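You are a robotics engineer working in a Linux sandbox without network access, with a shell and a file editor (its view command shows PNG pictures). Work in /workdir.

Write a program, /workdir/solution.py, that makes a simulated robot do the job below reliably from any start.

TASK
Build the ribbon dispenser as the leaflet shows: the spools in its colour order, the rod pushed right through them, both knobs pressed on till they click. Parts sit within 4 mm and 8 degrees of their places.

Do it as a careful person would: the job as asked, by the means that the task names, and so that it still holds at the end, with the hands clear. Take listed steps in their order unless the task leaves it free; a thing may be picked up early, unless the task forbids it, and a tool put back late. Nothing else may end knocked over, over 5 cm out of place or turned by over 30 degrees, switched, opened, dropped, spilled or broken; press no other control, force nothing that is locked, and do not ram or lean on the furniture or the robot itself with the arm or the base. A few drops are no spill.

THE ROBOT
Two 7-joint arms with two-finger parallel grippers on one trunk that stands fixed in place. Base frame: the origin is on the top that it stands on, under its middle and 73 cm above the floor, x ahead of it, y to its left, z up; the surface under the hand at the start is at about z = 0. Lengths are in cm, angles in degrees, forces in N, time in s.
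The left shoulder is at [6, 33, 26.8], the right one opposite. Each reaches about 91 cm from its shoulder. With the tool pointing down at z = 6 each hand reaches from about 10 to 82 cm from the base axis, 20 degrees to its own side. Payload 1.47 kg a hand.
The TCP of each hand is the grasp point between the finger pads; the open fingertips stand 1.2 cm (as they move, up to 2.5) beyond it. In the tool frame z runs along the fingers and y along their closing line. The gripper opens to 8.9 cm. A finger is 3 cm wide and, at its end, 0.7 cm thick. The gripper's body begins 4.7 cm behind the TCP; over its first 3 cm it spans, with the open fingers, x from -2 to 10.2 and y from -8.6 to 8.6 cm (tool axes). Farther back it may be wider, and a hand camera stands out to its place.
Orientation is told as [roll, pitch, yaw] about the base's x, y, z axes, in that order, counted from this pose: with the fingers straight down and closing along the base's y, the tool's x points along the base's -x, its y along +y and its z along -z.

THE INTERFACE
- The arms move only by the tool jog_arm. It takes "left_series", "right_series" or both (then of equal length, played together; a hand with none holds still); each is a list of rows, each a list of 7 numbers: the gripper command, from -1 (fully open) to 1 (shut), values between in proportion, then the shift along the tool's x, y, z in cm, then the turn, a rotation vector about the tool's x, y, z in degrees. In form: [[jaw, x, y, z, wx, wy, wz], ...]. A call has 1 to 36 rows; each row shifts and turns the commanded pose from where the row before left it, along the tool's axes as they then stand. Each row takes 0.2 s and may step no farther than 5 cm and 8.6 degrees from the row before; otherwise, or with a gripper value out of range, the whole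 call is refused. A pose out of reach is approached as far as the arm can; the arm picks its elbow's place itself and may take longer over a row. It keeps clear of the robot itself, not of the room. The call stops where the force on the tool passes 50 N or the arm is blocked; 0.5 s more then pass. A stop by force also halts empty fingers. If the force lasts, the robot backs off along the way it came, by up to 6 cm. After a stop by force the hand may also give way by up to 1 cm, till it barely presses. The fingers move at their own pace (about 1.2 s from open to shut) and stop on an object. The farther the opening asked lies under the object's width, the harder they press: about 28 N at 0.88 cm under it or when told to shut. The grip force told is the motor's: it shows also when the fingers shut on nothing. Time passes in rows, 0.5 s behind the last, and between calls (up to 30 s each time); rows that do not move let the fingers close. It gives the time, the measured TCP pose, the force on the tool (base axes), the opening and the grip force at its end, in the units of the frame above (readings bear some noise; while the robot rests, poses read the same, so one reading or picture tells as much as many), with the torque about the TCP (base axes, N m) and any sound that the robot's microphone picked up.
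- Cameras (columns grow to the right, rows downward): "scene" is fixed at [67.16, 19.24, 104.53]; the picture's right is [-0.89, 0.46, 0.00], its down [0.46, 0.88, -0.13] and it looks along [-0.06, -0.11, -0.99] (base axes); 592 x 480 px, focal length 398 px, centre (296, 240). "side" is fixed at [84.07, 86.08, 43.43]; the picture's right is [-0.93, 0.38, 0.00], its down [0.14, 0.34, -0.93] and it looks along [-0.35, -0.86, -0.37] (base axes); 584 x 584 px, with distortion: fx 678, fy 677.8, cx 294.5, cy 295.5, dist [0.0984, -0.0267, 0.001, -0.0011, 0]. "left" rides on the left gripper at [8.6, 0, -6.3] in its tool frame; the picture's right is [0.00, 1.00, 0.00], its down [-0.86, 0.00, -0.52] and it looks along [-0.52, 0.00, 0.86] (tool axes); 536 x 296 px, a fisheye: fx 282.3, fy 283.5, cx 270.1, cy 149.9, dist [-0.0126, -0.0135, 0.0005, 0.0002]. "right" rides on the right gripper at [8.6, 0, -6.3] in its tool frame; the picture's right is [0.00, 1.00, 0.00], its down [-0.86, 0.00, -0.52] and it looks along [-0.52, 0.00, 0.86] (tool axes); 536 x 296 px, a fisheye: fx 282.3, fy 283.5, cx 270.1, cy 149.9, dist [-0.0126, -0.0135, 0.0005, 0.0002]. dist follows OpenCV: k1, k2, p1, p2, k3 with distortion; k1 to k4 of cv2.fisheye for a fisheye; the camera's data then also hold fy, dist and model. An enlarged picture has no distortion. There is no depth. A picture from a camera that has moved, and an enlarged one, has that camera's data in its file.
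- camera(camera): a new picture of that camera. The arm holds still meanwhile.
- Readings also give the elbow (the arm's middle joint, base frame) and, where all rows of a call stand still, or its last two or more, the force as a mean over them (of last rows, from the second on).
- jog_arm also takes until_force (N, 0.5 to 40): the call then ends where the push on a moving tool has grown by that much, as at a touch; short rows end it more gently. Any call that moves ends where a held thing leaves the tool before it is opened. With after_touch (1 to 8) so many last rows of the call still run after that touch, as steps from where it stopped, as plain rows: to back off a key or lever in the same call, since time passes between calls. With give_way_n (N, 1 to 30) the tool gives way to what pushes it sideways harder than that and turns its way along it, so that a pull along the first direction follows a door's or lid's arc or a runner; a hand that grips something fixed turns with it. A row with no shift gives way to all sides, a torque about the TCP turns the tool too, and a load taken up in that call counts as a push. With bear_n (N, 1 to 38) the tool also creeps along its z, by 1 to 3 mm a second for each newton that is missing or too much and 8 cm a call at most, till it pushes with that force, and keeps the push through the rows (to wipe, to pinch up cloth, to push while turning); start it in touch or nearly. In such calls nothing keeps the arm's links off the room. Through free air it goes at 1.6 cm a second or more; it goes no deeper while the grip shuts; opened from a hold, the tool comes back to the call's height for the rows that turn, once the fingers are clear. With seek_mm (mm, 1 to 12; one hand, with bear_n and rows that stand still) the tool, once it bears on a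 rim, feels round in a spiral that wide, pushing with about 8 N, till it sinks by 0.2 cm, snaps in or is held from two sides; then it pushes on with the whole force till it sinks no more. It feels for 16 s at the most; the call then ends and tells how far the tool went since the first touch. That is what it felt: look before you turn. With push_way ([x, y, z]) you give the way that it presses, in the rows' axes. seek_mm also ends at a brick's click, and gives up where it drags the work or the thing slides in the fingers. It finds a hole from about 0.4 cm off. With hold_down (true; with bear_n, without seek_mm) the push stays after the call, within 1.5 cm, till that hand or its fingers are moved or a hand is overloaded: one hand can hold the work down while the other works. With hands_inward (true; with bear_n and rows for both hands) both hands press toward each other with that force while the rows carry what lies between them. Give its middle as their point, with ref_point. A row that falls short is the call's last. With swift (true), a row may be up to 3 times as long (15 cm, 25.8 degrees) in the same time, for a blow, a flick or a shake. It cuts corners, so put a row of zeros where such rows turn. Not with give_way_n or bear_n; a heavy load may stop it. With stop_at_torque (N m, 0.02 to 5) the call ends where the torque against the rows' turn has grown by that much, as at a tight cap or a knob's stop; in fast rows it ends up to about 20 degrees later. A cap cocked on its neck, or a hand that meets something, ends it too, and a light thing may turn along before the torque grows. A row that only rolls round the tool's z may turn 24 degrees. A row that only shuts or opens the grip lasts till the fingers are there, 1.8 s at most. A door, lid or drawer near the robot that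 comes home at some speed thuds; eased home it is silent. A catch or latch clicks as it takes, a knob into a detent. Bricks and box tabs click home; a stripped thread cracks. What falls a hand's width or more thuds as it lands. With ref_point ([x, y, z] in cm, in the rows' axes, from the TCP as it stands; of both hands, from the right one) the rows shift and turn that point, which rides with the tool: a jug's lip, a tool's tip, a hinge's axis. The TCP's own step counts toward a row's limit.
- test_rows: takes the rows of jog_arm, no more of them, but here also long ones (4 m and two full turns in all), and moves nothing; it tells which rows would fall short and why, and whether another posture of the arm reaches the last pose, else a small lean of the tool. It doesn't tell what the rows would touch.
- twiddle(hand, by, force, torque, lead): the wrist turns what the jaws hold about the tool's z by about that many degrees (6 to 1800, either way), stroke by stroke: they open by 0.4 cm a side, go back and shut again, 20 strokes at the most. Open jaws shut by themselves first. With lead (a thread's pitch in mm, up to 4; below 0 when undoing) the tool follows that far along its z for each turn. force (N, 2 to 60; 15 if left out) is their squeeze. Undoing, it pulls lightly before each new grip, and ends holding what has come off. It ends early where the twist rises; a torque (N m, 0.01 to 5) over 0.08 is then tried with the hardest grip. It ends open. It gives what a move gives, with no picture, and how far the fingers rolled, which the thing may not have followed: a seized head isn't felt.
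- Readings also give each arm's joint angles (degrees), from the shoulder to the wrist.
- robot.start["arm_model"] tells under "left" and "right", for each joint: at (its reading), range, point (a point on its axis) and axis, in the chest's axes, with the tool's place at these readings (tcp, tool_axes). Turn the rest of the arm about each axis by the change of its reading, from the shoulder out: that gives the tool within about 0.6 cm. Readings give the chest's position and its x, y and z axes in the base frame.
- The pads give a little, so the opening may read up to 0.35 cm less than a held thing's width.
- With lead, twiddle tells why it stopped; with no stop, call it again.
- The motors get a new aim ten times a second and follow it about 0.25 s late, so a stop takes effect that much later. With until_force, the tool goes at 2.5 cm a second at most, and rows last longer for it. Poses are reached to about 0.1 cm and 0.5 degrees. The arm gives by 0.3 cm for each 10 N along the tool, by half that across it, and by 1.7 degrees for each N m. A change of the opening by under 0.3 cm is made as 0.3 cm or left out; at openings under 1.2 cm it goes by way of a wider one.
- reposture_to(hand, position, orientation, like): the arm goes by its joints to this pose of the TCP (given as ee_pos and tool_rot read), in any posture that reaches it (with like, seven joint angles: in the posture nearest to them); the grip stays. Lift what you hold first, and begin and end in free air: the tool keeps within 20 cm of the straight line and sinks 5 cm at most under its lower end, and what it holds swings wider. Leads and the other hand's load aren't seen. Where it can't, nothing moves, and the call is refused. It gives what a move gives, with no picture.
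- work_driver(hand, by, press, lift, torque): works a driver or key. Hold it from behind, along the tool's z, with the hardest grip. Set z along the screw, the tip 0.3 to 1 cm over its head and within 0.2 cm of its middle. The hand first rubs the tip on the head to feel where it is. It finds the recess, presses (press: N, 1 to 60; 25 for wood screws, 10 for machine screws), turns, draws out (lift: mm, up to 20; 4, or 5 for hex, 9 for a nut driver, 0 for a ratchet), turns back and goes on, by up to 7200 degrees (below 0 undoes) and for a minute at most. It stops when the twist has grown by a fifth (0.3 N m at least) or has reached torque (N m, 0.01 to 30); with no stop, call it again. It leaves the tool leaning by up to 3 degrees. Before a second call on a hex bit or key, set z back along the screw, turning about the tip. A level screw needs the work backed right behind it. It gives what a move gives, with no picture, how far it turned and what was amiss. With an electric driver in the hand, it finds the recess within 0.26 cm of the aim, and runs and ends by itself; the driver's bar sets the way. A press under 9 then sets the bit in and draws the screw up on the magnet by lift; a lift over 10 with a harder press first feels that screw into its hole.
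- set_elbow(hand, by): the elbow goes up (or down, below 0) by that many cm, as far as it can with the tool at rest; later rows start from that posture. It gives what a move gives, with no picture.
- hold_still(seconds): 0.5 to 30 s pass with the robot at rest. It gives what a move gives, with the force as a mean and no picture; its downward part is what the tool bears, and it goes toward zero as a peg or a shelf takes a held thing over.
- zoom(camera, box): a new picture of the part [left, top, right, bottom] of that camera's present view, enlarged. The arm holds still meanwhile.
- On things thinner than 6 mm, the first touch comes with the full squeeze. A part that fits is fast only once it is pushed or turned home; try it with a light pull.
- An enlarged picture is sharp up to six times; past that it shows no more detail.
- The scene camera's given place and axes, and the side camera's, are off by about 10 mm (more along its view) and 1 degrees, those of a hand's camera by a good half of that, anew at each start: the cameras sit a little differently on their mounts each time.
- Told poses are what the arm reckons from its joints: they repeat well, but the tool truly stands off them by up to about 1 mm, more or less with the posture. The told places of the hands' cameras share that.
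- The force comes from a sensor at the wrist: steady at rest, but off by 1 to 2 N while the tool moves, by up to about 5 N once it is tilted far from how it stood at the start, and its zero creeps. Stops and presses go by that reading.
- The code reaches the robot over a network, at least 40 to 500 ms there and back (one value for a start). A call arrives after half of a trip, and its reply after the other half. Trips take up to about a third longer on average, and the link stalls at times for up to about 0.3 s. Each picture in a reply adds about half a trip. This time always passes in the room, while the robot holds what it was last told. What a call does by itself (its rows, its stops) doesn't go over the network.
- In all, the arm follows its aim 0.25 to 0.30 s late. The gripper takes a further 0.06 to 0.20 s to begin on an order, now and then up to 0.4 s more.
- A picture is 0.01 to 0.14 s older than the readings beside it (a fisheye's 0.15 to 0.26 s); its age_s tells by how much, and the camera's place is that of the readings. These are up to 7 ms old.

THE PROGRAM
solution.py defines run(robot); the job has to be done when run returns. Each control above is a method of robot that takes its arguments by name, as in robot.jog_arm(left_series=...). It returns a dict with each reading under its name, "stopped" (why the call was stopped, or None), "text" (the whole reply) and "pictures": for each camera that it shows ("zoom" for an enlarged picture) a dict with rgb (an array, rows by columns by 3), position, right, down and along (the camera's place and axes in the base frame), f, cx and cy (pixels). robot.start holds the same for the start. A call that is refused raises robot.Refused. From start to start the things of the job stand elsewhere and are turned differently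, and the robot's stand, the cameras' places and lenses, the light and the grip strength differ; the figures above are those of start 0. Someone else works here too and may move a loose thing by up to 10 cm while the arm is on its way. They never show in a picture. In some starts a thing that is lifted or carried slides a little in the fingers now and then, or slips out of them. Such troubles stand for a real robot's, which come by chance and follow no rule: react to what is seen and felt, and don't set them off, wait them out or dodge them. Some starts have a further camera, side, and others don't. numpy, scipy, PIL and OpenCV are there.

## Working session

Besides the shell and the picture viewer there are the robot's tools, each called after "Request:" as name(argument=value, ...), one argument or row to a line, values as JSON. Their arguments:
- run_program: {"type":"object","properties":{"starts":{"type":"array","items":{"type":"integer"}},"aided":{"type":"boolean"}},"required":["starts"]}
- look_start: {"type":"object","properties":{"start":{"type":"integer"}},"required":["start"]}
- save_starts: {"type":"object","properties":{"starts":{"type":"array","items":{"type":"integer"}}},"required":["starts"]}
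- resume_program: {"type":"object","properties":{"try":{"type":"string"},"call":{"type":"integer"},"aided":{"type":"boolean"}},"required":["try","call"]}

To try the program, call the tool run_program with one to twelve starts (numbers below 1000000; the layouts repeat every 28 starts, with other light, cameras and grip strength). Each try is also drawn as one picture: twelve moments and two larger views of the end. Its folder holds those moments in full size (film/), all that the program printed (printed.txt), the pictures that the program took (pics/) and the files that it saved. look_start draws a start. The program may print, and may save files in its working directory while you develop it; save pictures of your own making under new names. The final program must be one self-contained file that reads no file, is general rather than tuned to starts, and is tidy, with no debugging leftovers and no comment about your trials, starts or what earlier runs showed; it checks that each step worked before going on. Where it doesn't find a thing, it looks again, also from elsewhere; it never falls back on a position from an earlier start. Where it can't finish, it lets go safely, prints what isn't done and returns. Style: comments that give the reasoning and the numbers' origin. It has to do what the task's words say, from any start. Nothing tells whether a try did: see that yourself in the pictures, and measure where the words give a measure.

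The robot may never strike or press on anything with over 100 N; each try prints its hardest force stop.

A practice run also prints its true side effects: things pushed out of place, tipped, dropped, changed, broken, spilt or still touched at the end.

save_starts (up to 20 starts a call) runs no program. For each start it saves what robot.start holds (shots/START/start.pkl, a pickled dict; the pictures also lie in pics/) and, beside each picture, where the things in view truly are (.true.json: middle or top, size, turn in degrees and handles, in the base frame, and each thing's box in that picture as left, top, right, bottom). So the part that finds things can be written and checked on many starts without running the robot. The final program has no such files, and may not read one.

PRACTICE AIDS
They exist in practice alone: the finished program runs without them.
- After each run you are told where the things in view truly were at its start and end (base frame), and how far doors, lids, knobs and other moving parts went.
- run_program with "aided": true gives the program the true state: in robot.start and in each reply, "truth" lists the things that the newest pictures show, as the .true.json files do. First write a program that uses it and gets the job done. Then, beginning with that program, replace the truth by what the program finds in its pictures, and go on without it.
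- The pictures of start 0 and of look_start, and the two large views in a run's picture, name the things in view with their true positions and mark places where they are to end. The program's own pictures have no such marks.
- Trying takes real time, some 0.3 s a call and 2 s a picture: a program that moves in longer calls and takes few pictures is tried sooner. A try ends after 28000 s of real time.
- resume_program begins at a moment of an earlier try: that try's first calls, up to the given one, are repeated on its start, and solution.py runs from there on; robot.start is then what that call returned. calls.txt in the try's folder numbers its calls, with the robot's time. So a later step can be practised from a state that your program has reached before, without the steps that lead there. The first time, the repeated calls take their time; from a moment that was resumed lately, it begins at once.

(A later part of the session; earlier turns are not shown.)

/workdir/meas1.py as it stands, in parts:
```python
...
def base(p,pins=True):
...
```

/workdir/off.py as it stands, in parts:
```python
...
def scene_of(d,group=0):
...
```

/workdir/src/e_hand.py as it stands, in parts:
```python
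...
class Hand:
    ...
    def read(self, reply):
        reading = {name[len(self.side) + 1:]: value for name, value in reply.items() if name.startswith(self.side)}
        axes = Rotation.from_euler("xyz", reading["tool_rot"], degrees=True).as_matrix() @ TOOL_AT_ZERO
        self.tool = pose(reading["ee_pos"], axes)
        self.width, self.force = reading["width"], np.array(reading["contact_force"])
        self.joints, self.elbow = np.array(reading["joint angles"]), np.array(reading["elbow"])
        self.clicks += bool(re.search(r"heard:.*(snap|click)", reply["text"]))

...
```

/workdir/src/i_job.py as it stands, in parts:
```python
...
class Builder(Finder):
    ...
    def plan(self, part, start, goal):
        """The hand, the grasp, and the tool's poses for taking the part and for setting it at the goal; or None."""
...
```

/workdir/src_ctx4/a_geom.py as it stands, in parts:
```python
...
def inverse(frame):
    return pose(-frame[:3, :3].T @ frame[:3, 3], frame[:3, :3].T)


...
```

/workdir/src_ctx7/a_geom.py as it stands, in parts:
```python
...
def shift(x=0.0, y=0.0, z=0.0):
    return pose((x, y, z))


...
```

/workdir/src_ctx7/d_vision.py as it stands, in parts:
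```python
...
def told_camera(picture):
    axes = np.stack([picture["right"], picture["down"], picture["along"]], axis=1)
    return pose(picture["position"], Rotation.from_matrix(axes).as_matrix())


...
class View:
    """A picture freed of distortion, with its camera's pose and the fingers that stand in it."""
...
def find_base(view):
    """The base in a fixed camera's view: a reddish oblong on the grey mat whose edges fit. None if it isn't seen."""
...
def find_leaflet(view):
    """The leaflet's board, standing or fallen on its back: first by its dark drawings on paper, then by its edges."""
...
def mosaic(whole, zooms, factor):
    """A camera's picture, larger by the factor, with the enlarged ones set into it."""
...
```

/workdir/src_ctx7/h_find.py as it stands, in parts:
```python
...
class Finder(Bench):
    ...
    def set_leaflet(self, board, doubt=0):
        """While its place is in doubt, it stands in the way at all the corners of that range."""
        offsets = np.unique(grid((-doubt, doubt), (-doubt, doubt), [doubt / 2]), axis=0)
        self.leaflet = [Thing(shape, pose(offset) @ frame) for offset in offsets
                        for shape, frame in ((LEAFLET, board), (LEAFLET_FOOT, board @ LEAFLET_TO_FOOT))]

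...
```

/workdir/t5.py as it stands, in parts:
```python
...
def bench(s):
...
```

View /workdir/v.png

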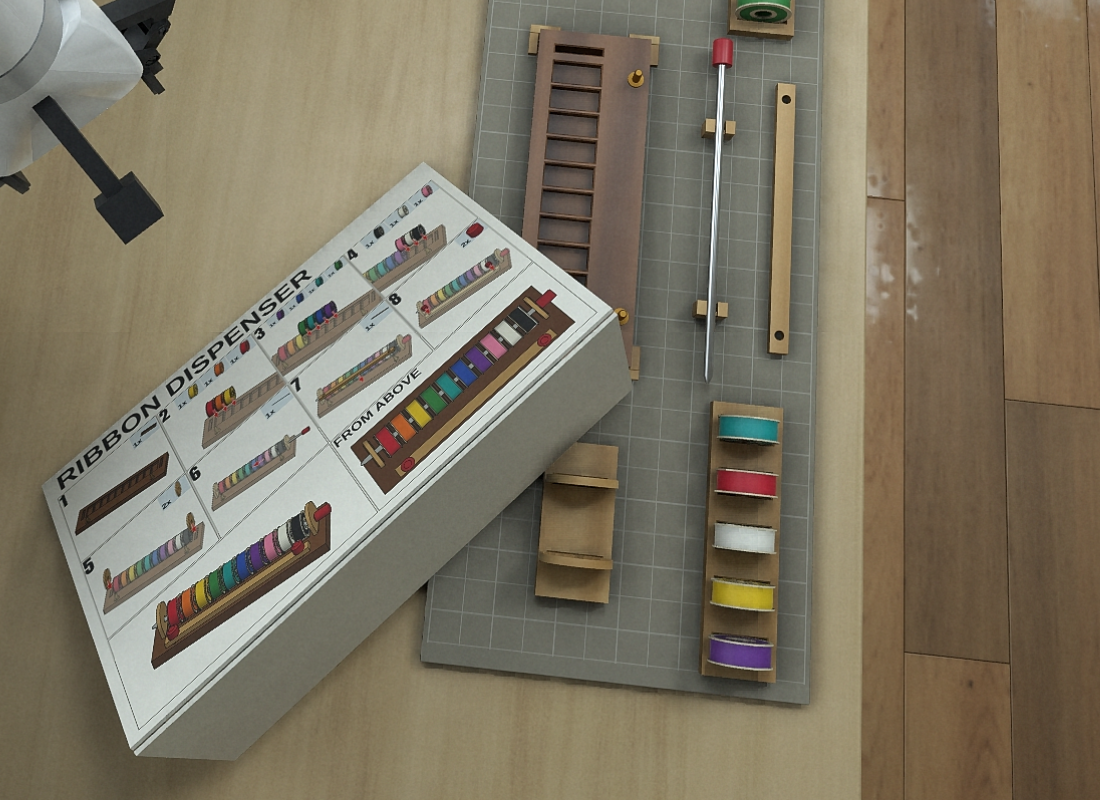

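```bash
cd /workdir; cat > t29.py <<'P'
exec(open("t5.py").read().split("\nif __name")[0])
w,z=scene_of('runs/015_start17'); v=View(mosaic(w,z,3),told_camera(w)); F=inverse(find_base(v).frame)@find_leaflet(v).frame
def log(*a): print(a[1].split()[0],a[2][0],'%.0f'%np.linalg.norm(a[4][0]),'%.0f'%np.linalg.norm(a[5][0]),end=' | ')
for dy in map(float,sys.argv[1:]):
    b=bench(17); b.set_leaflet(shift(y=-dy)@b.base.frame@F); print('\nshift',dy)
    for p in b.parts:
        r=b.plan(p,p.frame,b.base.frame@p.seat)
        if not r:
            log0=log; log=lambda *a:None
            g=b.base.frame@p.seat; print(p.name,'NONE pick',bool(b.plan(p,p.frame,p.frame)),'place',bool(b.plan(p,g,g)),end=' | '); log=log0
        p.frame=b.base.frame@p.seat
P
(timeout 560 python3 t29.py 0 8 > a.txt 2>&1 & timeout 560 python3 t29.py 4 12 > b.txt 2>&1; wait); cat a.txt b.txt
```

```text
shift 0.0
red spool NONE pick True place False | orange spool NONE pick True place False | yellow r 42 42 | green r 0 10 | teal r 0 0 | blue l 0 5 | purple spool NONE pick False place True | pink l 0 0 | white r 30 30 | black r 0 0 | first end plate NONE pick True place False | second end plate NONE pick False place True | rod l 0 0 | guide r 0 0 | first knob NONE pick True place False | second l 0 0 | 
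shift 8.0
red r 10 0 | orange r 0 0 | yellow r 30 30 | green r 0 0 | teal r 0 0 | blue l 0 0 | purple r 42 42 | pink l 0 0 | white r 30 30 | black r 0 0 | first r 20 20 | second end plate NONE pick False place True | rod l 0 0 | guide r 0 0 | first r 0 0 | second l 0 0 | 
shift 4.0
red r 32 32 | orange r 15 15 | yellow r 30 30 | green r 0 0 | teal r 0 0 | blue l 0 0 | purple r 42 42 | pink l 0 0 | white r 30 30 | black r 0 0 | first end plate NONE pick True place False | second end plate NONE pick False place True | rod l 0 0 | guide r 0 0 | first r 0 0 | second l 0 0 | 
shift 12.0
red r 10 0 | orange r 0 0 | yellow r 30 30 | green r 0 0 | teal r 0 0 | blue l 0 0 | purple r 42 42 | pink l 0 0 | white r 30 30 | black r 0 0 | first r 0 0 | second r 32 32 | rod l 0 0 | guide r 0 0 | first r 0 0 | second l 0 0 | 
```

```bash
cd /workdir && cat build.sh && wc -l src/*.py
```

```text
#!/bin/bash
# build.sh [devfile...]
python3 - "$@" <<'P'
import glob,sys
parts=[open(f).read().rstrip('\n') for f in sorted(glob.glob('src/*.py'))+sys.argv[1:]]
open('solution.py','w').write('\n\n\n'.join(parts)+'\n')
P
python3 -c "import ast;ast.parse(open('solution.py').read())"
    86 src/a_geom.py
   140 src/b_shape.py
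   168 src/c_kit.py
   296 src/d_vision.py
   302 src/e_hand.py
   122 src/f_plan.py
   220 src/g_bench.py
   261 src/h_find.py
   455 src/i_job.py
  2050 total
```

```bash
cd /workdir && cat src/a_geom.py src/b_shape.py src/c_kit.py
```

```text
import contextlib
import dataclasses
import functools
import itertools
import re

import cv2
import numpy as np
from numpy.linalg import inv as inverse
from scipy.optimize import least_squares, linear_sum_assignment
from scipy.spatial.transform import Rotation

X, Y, Z = np.eye(3)


# --------------------------------------------------------------------------------------------------
# Poses: 4 x 4 matrices, lengths in cm, angles in degrees
# --------------------------------------------------------------------------------------------------

def pose(point=(0, 0, 0), axes=np.eye(3)):
    frame = np.eye(4)
    frame[:3, :3], frame[:3, 3] = axes, point
    return frame


def shift(x=0.0, y=0.0, z=0.0):
    return pose((x, y, z))


def turn(axis, degrees=1.0):
    return pose(axes=Rotation.from_rotvec(np.multiply(axis, degrees), degrees=True).as_matrix())


def apply(frame, points):
    return np.asarray(points, float) @ frame[:3, :3].T + frame[:3, 3]


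def nudge(step):
    """The pose for three shifts and a rotation vector."""
    return pose(step[:3]) @ turn(step[3:])


def difference(a, b):
    """The six numbers that nudge a into b, in a's axes."""
    step = inverse(a) @ b
    return np.r_[step[:3, 3], Rotation.from_matrix(step[:3, :3]).as_rotvec(degrees=True)]


def apart(a, b):
    """Distance and angle between two poses."""
    step = difference(a, b)
    return np.linalg.norm(step[:3]), np.linalg.norm(step[3:])


def unit(vectors):
    return vectors / (np.linalg.norm(vectors, axis=-1, keepdims=True) + 1e-12)


def angle_between(a, b):
    return np.degrees(np.arccos(np.clip(unit(a) @ unit(b), -1, 1)))


def swing(a, b):
    """The shortest turn from the direction a to b."""
    return turn(unit(np.cross(a, b) + 1e-9), angle_between(a, b))


def heading(vector):
    return np.degrees(np.arctan2(vector[1], vector[0]))


def grid(xs, ys, zs):
    return np.stack(np.meshgrid(xs, ys, zs, indexing="ij"), axis=-1).reshape(-1, 3).astype(float)


def spread(reach, step):
    """Steps from -reach to reach, with 0 among them."""
    return np.arange(-int(reach / step + 1e-6), int(reach / step + 1e-6) + 1) * step


def surroundings(points, margin):
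    return (points + grid(*[(-margin, margin)] * 3)[:, None]).reshape(-1, 3)


def some_of(values, count):
    return values[np.linspace(0, len(values) - 1, min(len(values), count)).astype(int)]
# --------------------------------------------------------------------------------------------------
# Shapes: the edges that a camera can see of a thing, and the solids that hide edges or stand in the way
# --------------------------------------------------------------------------------------------------

class Solid:
    """A box along its thing's axes or, with an axis (0, 1, 2), the cylinder that fills that box."""

    def __init__(self, low, high, axis=None):
        self.centre, self.half = np.add(low, high) / 2, np.abs(np.subtract(high, low)) / 2
        self.axis, self.across = axis, [i for i in range(3) if i != axis]

    def distance(self, points):
        offset = points - self.centre
        excess = np.abs(offset) - self.half
        if self.axis is not None:
            radial = np.linalg.norm(offset[:, self.across], axis=1) - self.half[self.across[0]]
            excess = np.c_[excess[:, self.axis], radial]
        return np.linalg.norm(np.maximum(excess, 0), axis=1) + np.minimum(excess.max(1), 0)

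    def hides(self, points, eye):
        """Which rays from the points to the eye cross the solid, shrunk so that its own edges stay in sight."""
        start, ray, half = points - self.centre, eye - points + 1e-9, self.half - 0.02
        planes = np.stack([(-half - start) / ray, (half - start) / ray])
        enter, leave = np.maximum(planes.min(0).max(1), 0), np.minimum(planes.max(0).min(1), 1)
        if self.axis is not None:
            start, ray = start[:, self.across], ray[:, self.across]
            a, b, c = (ray ** 2).sum(1), (start * ray).sum(1), (start ** 2).sum(1) - half[self.across[0]] ** 2
            root = np.sqrt(np.maximum(b * b - a * c, 0))
            enter, leave = np.maximum(enter, (-b - root) / a), np.minimum(leave, (-b + root) / a)
        return leave > enter

    def skin(self, spacing):
        """Points on the surface."""
        steps = [np.linspace(-1, 1, int(np.ceil(2 * half / spacing)) + 1) for half in self.half]
        points = grid(*steps)
        points = points[np.abs(points).max(1) > 0.999]
        if self.axis is not None:
            square = points[:, self.across]
            points[:, self.across] = unit(square) * np.abs(square).max(1, keepdims=True)
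        return self.centre + points * self.half


class Shape:
    """Edges as points with tangents, round bodies whose outline depends on the eye, solids and colours."""

    def __init__(self, spacing=0.4, most=100):
        self.spacing, self.most = spacing, most  # of the points on an edge
        self.sharp, self.rounds, self.solids = [], [], []
        self.paint, self.painted = None, np.zeros((0, 3))

    def _stations(self, length):
        count = np.clip(round(length / self.spacing), 2, self.most)
        return (np.arange(count)[:, None] + 0.5) / count

    def _line(self, start, end):
        span = np.subtract(end, start)
        points = start + self._stations(np.linalg.norm(span)) * span
        return points, np.tile(unit(span), (len(points), 1))

    def lines(self, *corners):
        self.sharp += [self._line(start, end) for start, end in zip(corners, corners[1:])]

    def rectangle(self, x0, x1, y0, y1, z):
        self.lines((x0, y0, z), (x1, y0, z), (x1, y1, z), (x0, y1, z), (x0, y0, z))

    def circle(self, centre, axis, radius, sweep=360):
        """A circle about Y or Z, or its part from +X on (about Y: over the top). Small ones are sampled densely."""
        other = np.abs(np.cross(axis, X))
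        angle = self._stations(np.radians(sweep) * max(radius, 0.9)) * np.radians(sweep)
        self.sharp.append((centre + radius * (np.cos(angle) * X + np.sin(angle) * other),
                           np.cos(angle) * other - np.sin(angle) * X))

    def round(self, start, end, radius, end_radius=None):
        """The outline of a cylinder or a cone."""
        self.rounds.append((start, end, radius, radius if end_radius is None else end_radius))

    def solid(self, low, high, axis=None):
        self.solids.append(Solid(low, high, axis))
        return self

    def block(self, low, high):
        """A solid with the outline of its top."""
        self.rectangle(low[0], high[0], low[1], high[1], high[2])
        return self.solid(low, high)

    def include(self, other, offset):
        self.sharp += [(points + offset, tangents) for points, tangents in other.sharp]
        self.rounds += [(start + offset, end + offset, *radii) for start, end, *radii in other.rounds]
        for solid in other.solids:
            self.solid(solid.centre - solid.half + offset, solid.centre + solid.half + offset, solid.axis)

    def edges(self, eye):
        found = list(self.sharp)
        for start, end, radius, end_radius in self.rounds:
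            axis, length = unit(end - start), np.linalg.norm(end - start)
            along = (eye - start) @ axis
            out = eye - start - along * axis
            ratio = (radius + (end_radius - radius) * along / length) / np.linalg.norm(out)
            for side in (-1, 1) if abs(ratio) < 1 else ():
                normal = ratio * unit(out) + side * np.sqrt(1 - ratio ** 2) * np.cross(axis, unit(out))
                found.append(self._line(start + radius * normal, end + end_radius * normal))
        return [np.vstack(column) for column in zip(*found)]

    def skin(self):
        return np.vstack([solid.skin(np.clip(np.median(solid.half) / 3.5, 0.4, 1.2)) for solid in self.solids])

    def bounds(self):
        return Solid(np.min([solid.centre - solid.half for solid in self.solids], axis=0),
                     np.max([solid.centre + solid.half for solid in self.solids], axis=0))


class Thing:
    """A shape at a pose."""

    def __init__(self, shape, frame):
        self.shape, self.frame = shape, frame

    @property
    def point(self):
        return self.frame[:3, 3]

    def distances(self, points):
        local = apply(inverse(self.frame), points)
        return np.min([solid.distance(local) for solid in self.shape.solids], axis=0)

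    def distance(self, points, upto=2.0):
        """How near the nearest of the points comes, if nearer than upto."""
        bounds = self.shape.bounds
        near = points[(np.abs(apply(inverse(self.frame), points) - bounds.centre) < bounds.half + upto).all(1)]
        return min(upto, self.distances(near).min()) if len(near) else upto

    def hides(self, points, eye):
        back = inverse(self.frame)
        local, eye = apply(back, points), apply(back, eye)
        hidden = self.shape.bounds.hides(local, eye)
        if hidden.any():
            hidden[hidden] = np.any([solid.hides(local[hidden], eye) for solid in self.shape.solids], axis=0)
        return hidden
# --------------------------------------------------------------------------------------------------
# The kit. Its sizes are measured on the parts; where anything stands is always found in pictures.
# --------------------------------------------------------------------------------------------------

BASE_HEIGHT = 2.2     # the base's top over the mat
MAT_HEIGHT = 1.1      # the mat's top over the table
POCKET_PITCH = 2.36
SLOT_Y = 12.8         # the end plates' slots, from the middle of the row
AXLE_Z = 1.5          # the spools' bores and the plates' holes over the top of the base, or of a rack
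PIN_X, PIN_Y, PIN_TOP = 5.2, 10.5, 2.2
COLLAR = 0.3          # the bar rests on a collar round each pin
ROD_LENGTH = 27.9     # from the handle to the tip


def base_shape():
    """Origin on top, in the middle of the pockets; x towards the pins, y from red to black."""
    shape = Shape(0.4)
    shape.rectangle(-3.6, 6.4, -14.5, 14.5, 0)
    pockets = [((i - 4.5) * POCKET_PITCH, 0.975) for i in range(10)] + [(-SLOT_Y, 0.315), (SLOT_Y, 0.315)]
    for (y, half), (chamfer, z) in itertools.product(pockets, ((0, -0.125), (0.122, 0))):
        shape.rectangle(-2.14 - chamfer, 2.14 + chamfer, y - half - chamfer, y + half + chamfer, z)
    shape.solid((-3.6, -14.5, -BASE_HEIGHT), (6.4, 14.5, -0.11))
    for side in (-1, 1):
        foot = np.array([PIN_X, side * PIN_Y, 0])
        shape.circle(foot + COLLAR * Z, Z, 0.7)
        shape.circle(foot + PIN_TOP * Z, Z, 0.25)
        shape.round(foot + COLLAR * Z, foot + (PIN_TOP - 0.35) * Z, 0.345)
        shape.solid(foot - (0.7, 0.7, 0), foot + (0.7, 0.7, COLLAR), 2)
        shape.solid(foot - (0.3, 0.3, 0), foot + (0.3, 0.3, PIN_TOP), 2)
        for x in (-4.5, 4.0):  # the cleats that hold the base's corners
            shape.solid((x, side * 12.3, -BASE_HEIGHT), (x + 3.4, side * 15.5, -1.2))
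    shape.paint, shape.painted = "walnut", grid((-2.9, 3.3, 5.5), (-13.5, -7, 0, 7, 13.5), (0,))
    return shape


def spool_shape():
    """Origin in the middle, y along the bore."""
    shape = Shape(0.25)
    for side in (-1, 1):
        for y, radius in ((0.9, 2.495), (0.9, 2.09), (0.9, 1.195), (0.9, 0.78), (0.765, 2.495), (0.765, 2.31)):
            shape.circle(side * y * Y, Y, radius)
        shape.solid((-2.5, side * 0.765, -2.5), (2.5, side * 0.9, 2.5), 1)
    shape.round(-0.765 * Y, 0.765 * Y, 2.31)
    shape.solid((-2.31, -0.8, -2.31), (2.31, 0.8, 2.31), 1)
    shape.painted = np.vstack([apply(turn(Y, spin), [(2.31, -0.35, 0), (2.31, 0, 0), (2.31, 0.35, 0),
                                                     (1.65, -0.9, 0), (1.65, 0.9, 0)]) for spin in range(0, 360, 15)])
    return shape


def plate_shape():
    """Origin in the hole, y through it, z from the tenon to the round top."""
    shape = Shape(0.2)
    for y in (-0.3, 0.3):
        shape.circle(y * Y, Y, 0.55)
        shape.circle(y * Y + 0.5 * Z, Y, 2.8, 180)
        shape.lines(*[(x, y, z) for x, z in ((2.8, 0.5), (2.8, -1.5), (2.0, -1.5), (2.0, -3.0),
                                             (-2.0, -3.0), (-2.0, -1.5), (-2.8, -1.5), (-2.8, 0.5))])
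    shape.solid((-2.8, -0.3, -2.3), (2.8, 0.3, 3.3), 1)
    shape.solid((-2.8, -0.3, -1.5), (2.8, 0.3, 0.5))
    shape.solid((-2.0, -0.3, -3.0), (2.0, 0.3, 0))
    shape.paint, shape.painted = "beech", grid((-1.4, 1.4), (-0.3, 0.3), (-0.7, 0.8, 2.2))
    return shape


def rod_shape():
    """Origin where the shaft leaves the handle, y from the tip to the handle."""
    shape = Shape(0.15, most=40)
    shape.circle(0.1 * Y, Y, 0.86)
    shape.circle(2.45 * Y, Y, 0.74)
    shape.round(0 * Y, 2.2 * Y, 0.89)
    shape.round(0 * Y, (0.6 - ROD_LENGTH) * Y, 0.37)
    shape.round((0.6 - ROD_LENGTH) * Y, -ROD_LENGTH * Y, 0.37, 0.13)
    shape.solid((-0.87, 0.03, -0.87), (0.87, 2.3, 0.87), 1)
    shape.solid((-0.36, 0.6 - ROD_LENGTH, -0.36), (0.36, 0, 0.36), 1)
    shape.paint, shape.painted = "red", np.vstack([apply(turn(Y, spin), grid((0.89,), (0.6, 1.2, 1.8), (0,)))
                                                   for spin in range(0, 360, 30)])
    return shape


def rod_tip_shape():
    """The rod's last 3 cm, origin at the tip. The shaft mirrors the room in stripes, so the cone counts more."""
    shape = Shape(0.03, most=20)
    shape.circle(0 * Y, Y, 0.13)
    shape.round(0 * Y, 0.6 * Y, 0.13, 0.37)
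    shape.round(0.6 * Y, 3 * Y, 0.37)
    return shape.solid((-0.14, 0.03, -0.14), (0.14, 3, 0.14), 1)


def bar_shape():
    """Origin in the middle, y along the bar, z along its holes."""
    shape = Shape(0.15, most=30)
    for z in (-0.5, 0.5):
        shape.rectangle(-0.795, 0.795, -11.98, 11.98, z)
        for side in (-1, 1):
            shape.circle(side * PIN_Y * Y + z * Z, Z, 0.4)
    shape.solid((-0.8, -11.98, -0.5), (0.8, 11.98, 0.5))
    shape.paint, shape.painted = "beech", np.vstack([grid((0,), range(-9, 10, 3), (-0.5, 0.5)),
                                                     grid((-0.8, 0.8), range(-9, 10, 6), (0,))])
    return shape


def knob_shape():
    """Origin in the mouth of its bore, z towards its dome."""
    shape = Shape(0.1)
    for z, radius in ((0, 0.38), (0, 0.9), (1.4, 0.9)):
        shape.circle(z * Z, Z, radius)
    shape.round(0 * Z, 1.4 * Z, 0.9)
    shape.round(1.4 * Z, 1.66 * Z, 0.9, 0.35)
    shape.solid((-0.9, -0.9, 0), (0.9, 0.9, 1.4), 2)
    shape.solid((-0.45, -0.45, 1.3), (0.45, 0.45, 1.65), 2)
    shape.paint, shape.painted = "red", np.vstack([apply(turn(Z, spin), [(0.9, 0, 0.7), (0.4, 0, 1.65)])
                                                   for spin in range(0, 360, 45)])
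    return shape


BASE, SPOOL, PLATE, ROD, ROD_TIP, BAR, KNOB = (make() for make in (
    base_shape, spool_shape, plate_shape, rod_shape, rod_tip_shape, bar_shape, knob_shape))

# In the base's axes, as its cleats are fixed to the mat.
MAT = Shape().block((-8.0, -38.7, -BASE_HEIGHT - MAT_HEIGHT), (22.5, 38.7, -BASE_HEIGHT))
TABLE = Shape().block((-200, -200, -20), (200, 200, -BASE_HEIGHT - MAT_HEIGHT))
# To both sides lies other people's work, with things as tall as the leaflet.
UNCHARTED = Shape().solid((-60, -200, -4), (28, -53, 24)).solid((-60, 53, -4), (28, 200, 24))


class Holder:
    """Blocks of beech on the mat that hold parts ready in their slots. It is looked for as a whole, with the parts."""

    def __init__(self, blocks, part, slots, bare, sweep=180):
        self.shape, self.filled, self.part, self.slots = Shape(0.15), Shape(), part, slots
        self.sweep = sweep  # the turn after which it looks the same again
        for low, high in blocks:
            self.shape.block(low, high)
        for shape, offset in [(self.shape, 0 * Z), *[(part, slot) for slot in slots]]:
            self.filled.include(shape, offset)
        self.filled.paint, self.filled.painted = "beech", bare


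RACK = Holder([((-2.9, -10.5, 0), (2.9, 10.5, 1.4))], SPOOL, grid([0], spread(8.4, 4.2), [1.4 + AXLE_Z]),
              grid((-2.4, 2.4), (-10.1, -6.3, -2.1, 2.1, 6.3, 10.1), [1.4]))
PLATE_STAND = Holder([((-2.95, -6, 0), (2.95, 6, 2))], PLATE, grid([0], (-3, 3), [2 + AXLE_Z]),
                     grid((-2.2, 2.2), (-5.3, -1.5, 1.5, 5.3), [2]))
ROD_RESTS = Holder([((x, y - 0.6, 0), (x + 0.85, y + 0.6, 2.3)) for x in (-1.3, 0.45) for y in (-7.85, 7.85)], ROD,
                   grid([0], [13.9], [2]), grid((-0.9, 0.9), (-7.85, 7.85), [2.3]), sweep=360)


def leaflet_shape():
    """An A3 board, origin in its middle, x out of its face, z to its title: its outline and its three dark drawings."""
    shape = Shape(0.5)
    for outline in (((-21, -14.85), (21, -14.85), (21, 14.85), (-21, 14.85), (-21, -14.85)),
                    ((1.0, -7.3), (18.7, -7.3), (18.7, -13.4), (1.0, -13.4), (1.0, -7.3)),
                    ((-20.2, 6.7), (-11.7, 4.9), (-10.7, 7.1), (-19.2, 8.75), (-20.2, 6.7)),
                    ((-16.7, -7.9), (-18.2, -10.9), (-4.1, -13.9), (-2.9, -11.3))):
        shape.lines(*[(0, y, z) for y, z in outline])
    return shape.solid((-0.5, -21, -14.85), (0, 21, 14.85))


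LEAFLET = leaflet_shape()
LEAFLET_INK = np.array([(0, y, z) for y, z in (
    (2.5, -9), (6, -12), (10, -9), (14, -12), (17.5, -9), (-16, -9.5), (-12, -10.5), (-8, -11), (-5, -12),
    (-18, 7.3), (-13, 6.3), (5, 7.5), (15.5, 7.5), (-5, 7.5))])
LEAFLET_PAPER = np.array([(0, y, z) for y, z in (
    (-19, -13.3), (-14.5, -13.6), (-0.8, -12.5), (-0.8, -8.5), (-6, -6.8), (-19.5, -6.5), (12, -5), (18, -5.5),
    (-15, 10.5), (-18, 4.2), (-8.7, 8.5), (1, 9.3), (12, 9.3), (-14, 2), (-5, 2), (4, 2), (14, 2), (20, -13.5))])
LEAFLET_SPOOLS = [(0, 3.4 + 1.44 * place, -9.55) for place in range(10)]  # in its drawing from above
# The board leans back by 30 degrees on a flat foot, with a rib between the two.
LEAFLET_FOOT = Shape().block((-20, -21, -0.3), (0, 21, 0.2)).solid((-18, -0.5, 0), (-7, 0.5, 12))
LEAFLET_TO_FOOT = shift(z=-14.85) @ turn(Y, 30)
```

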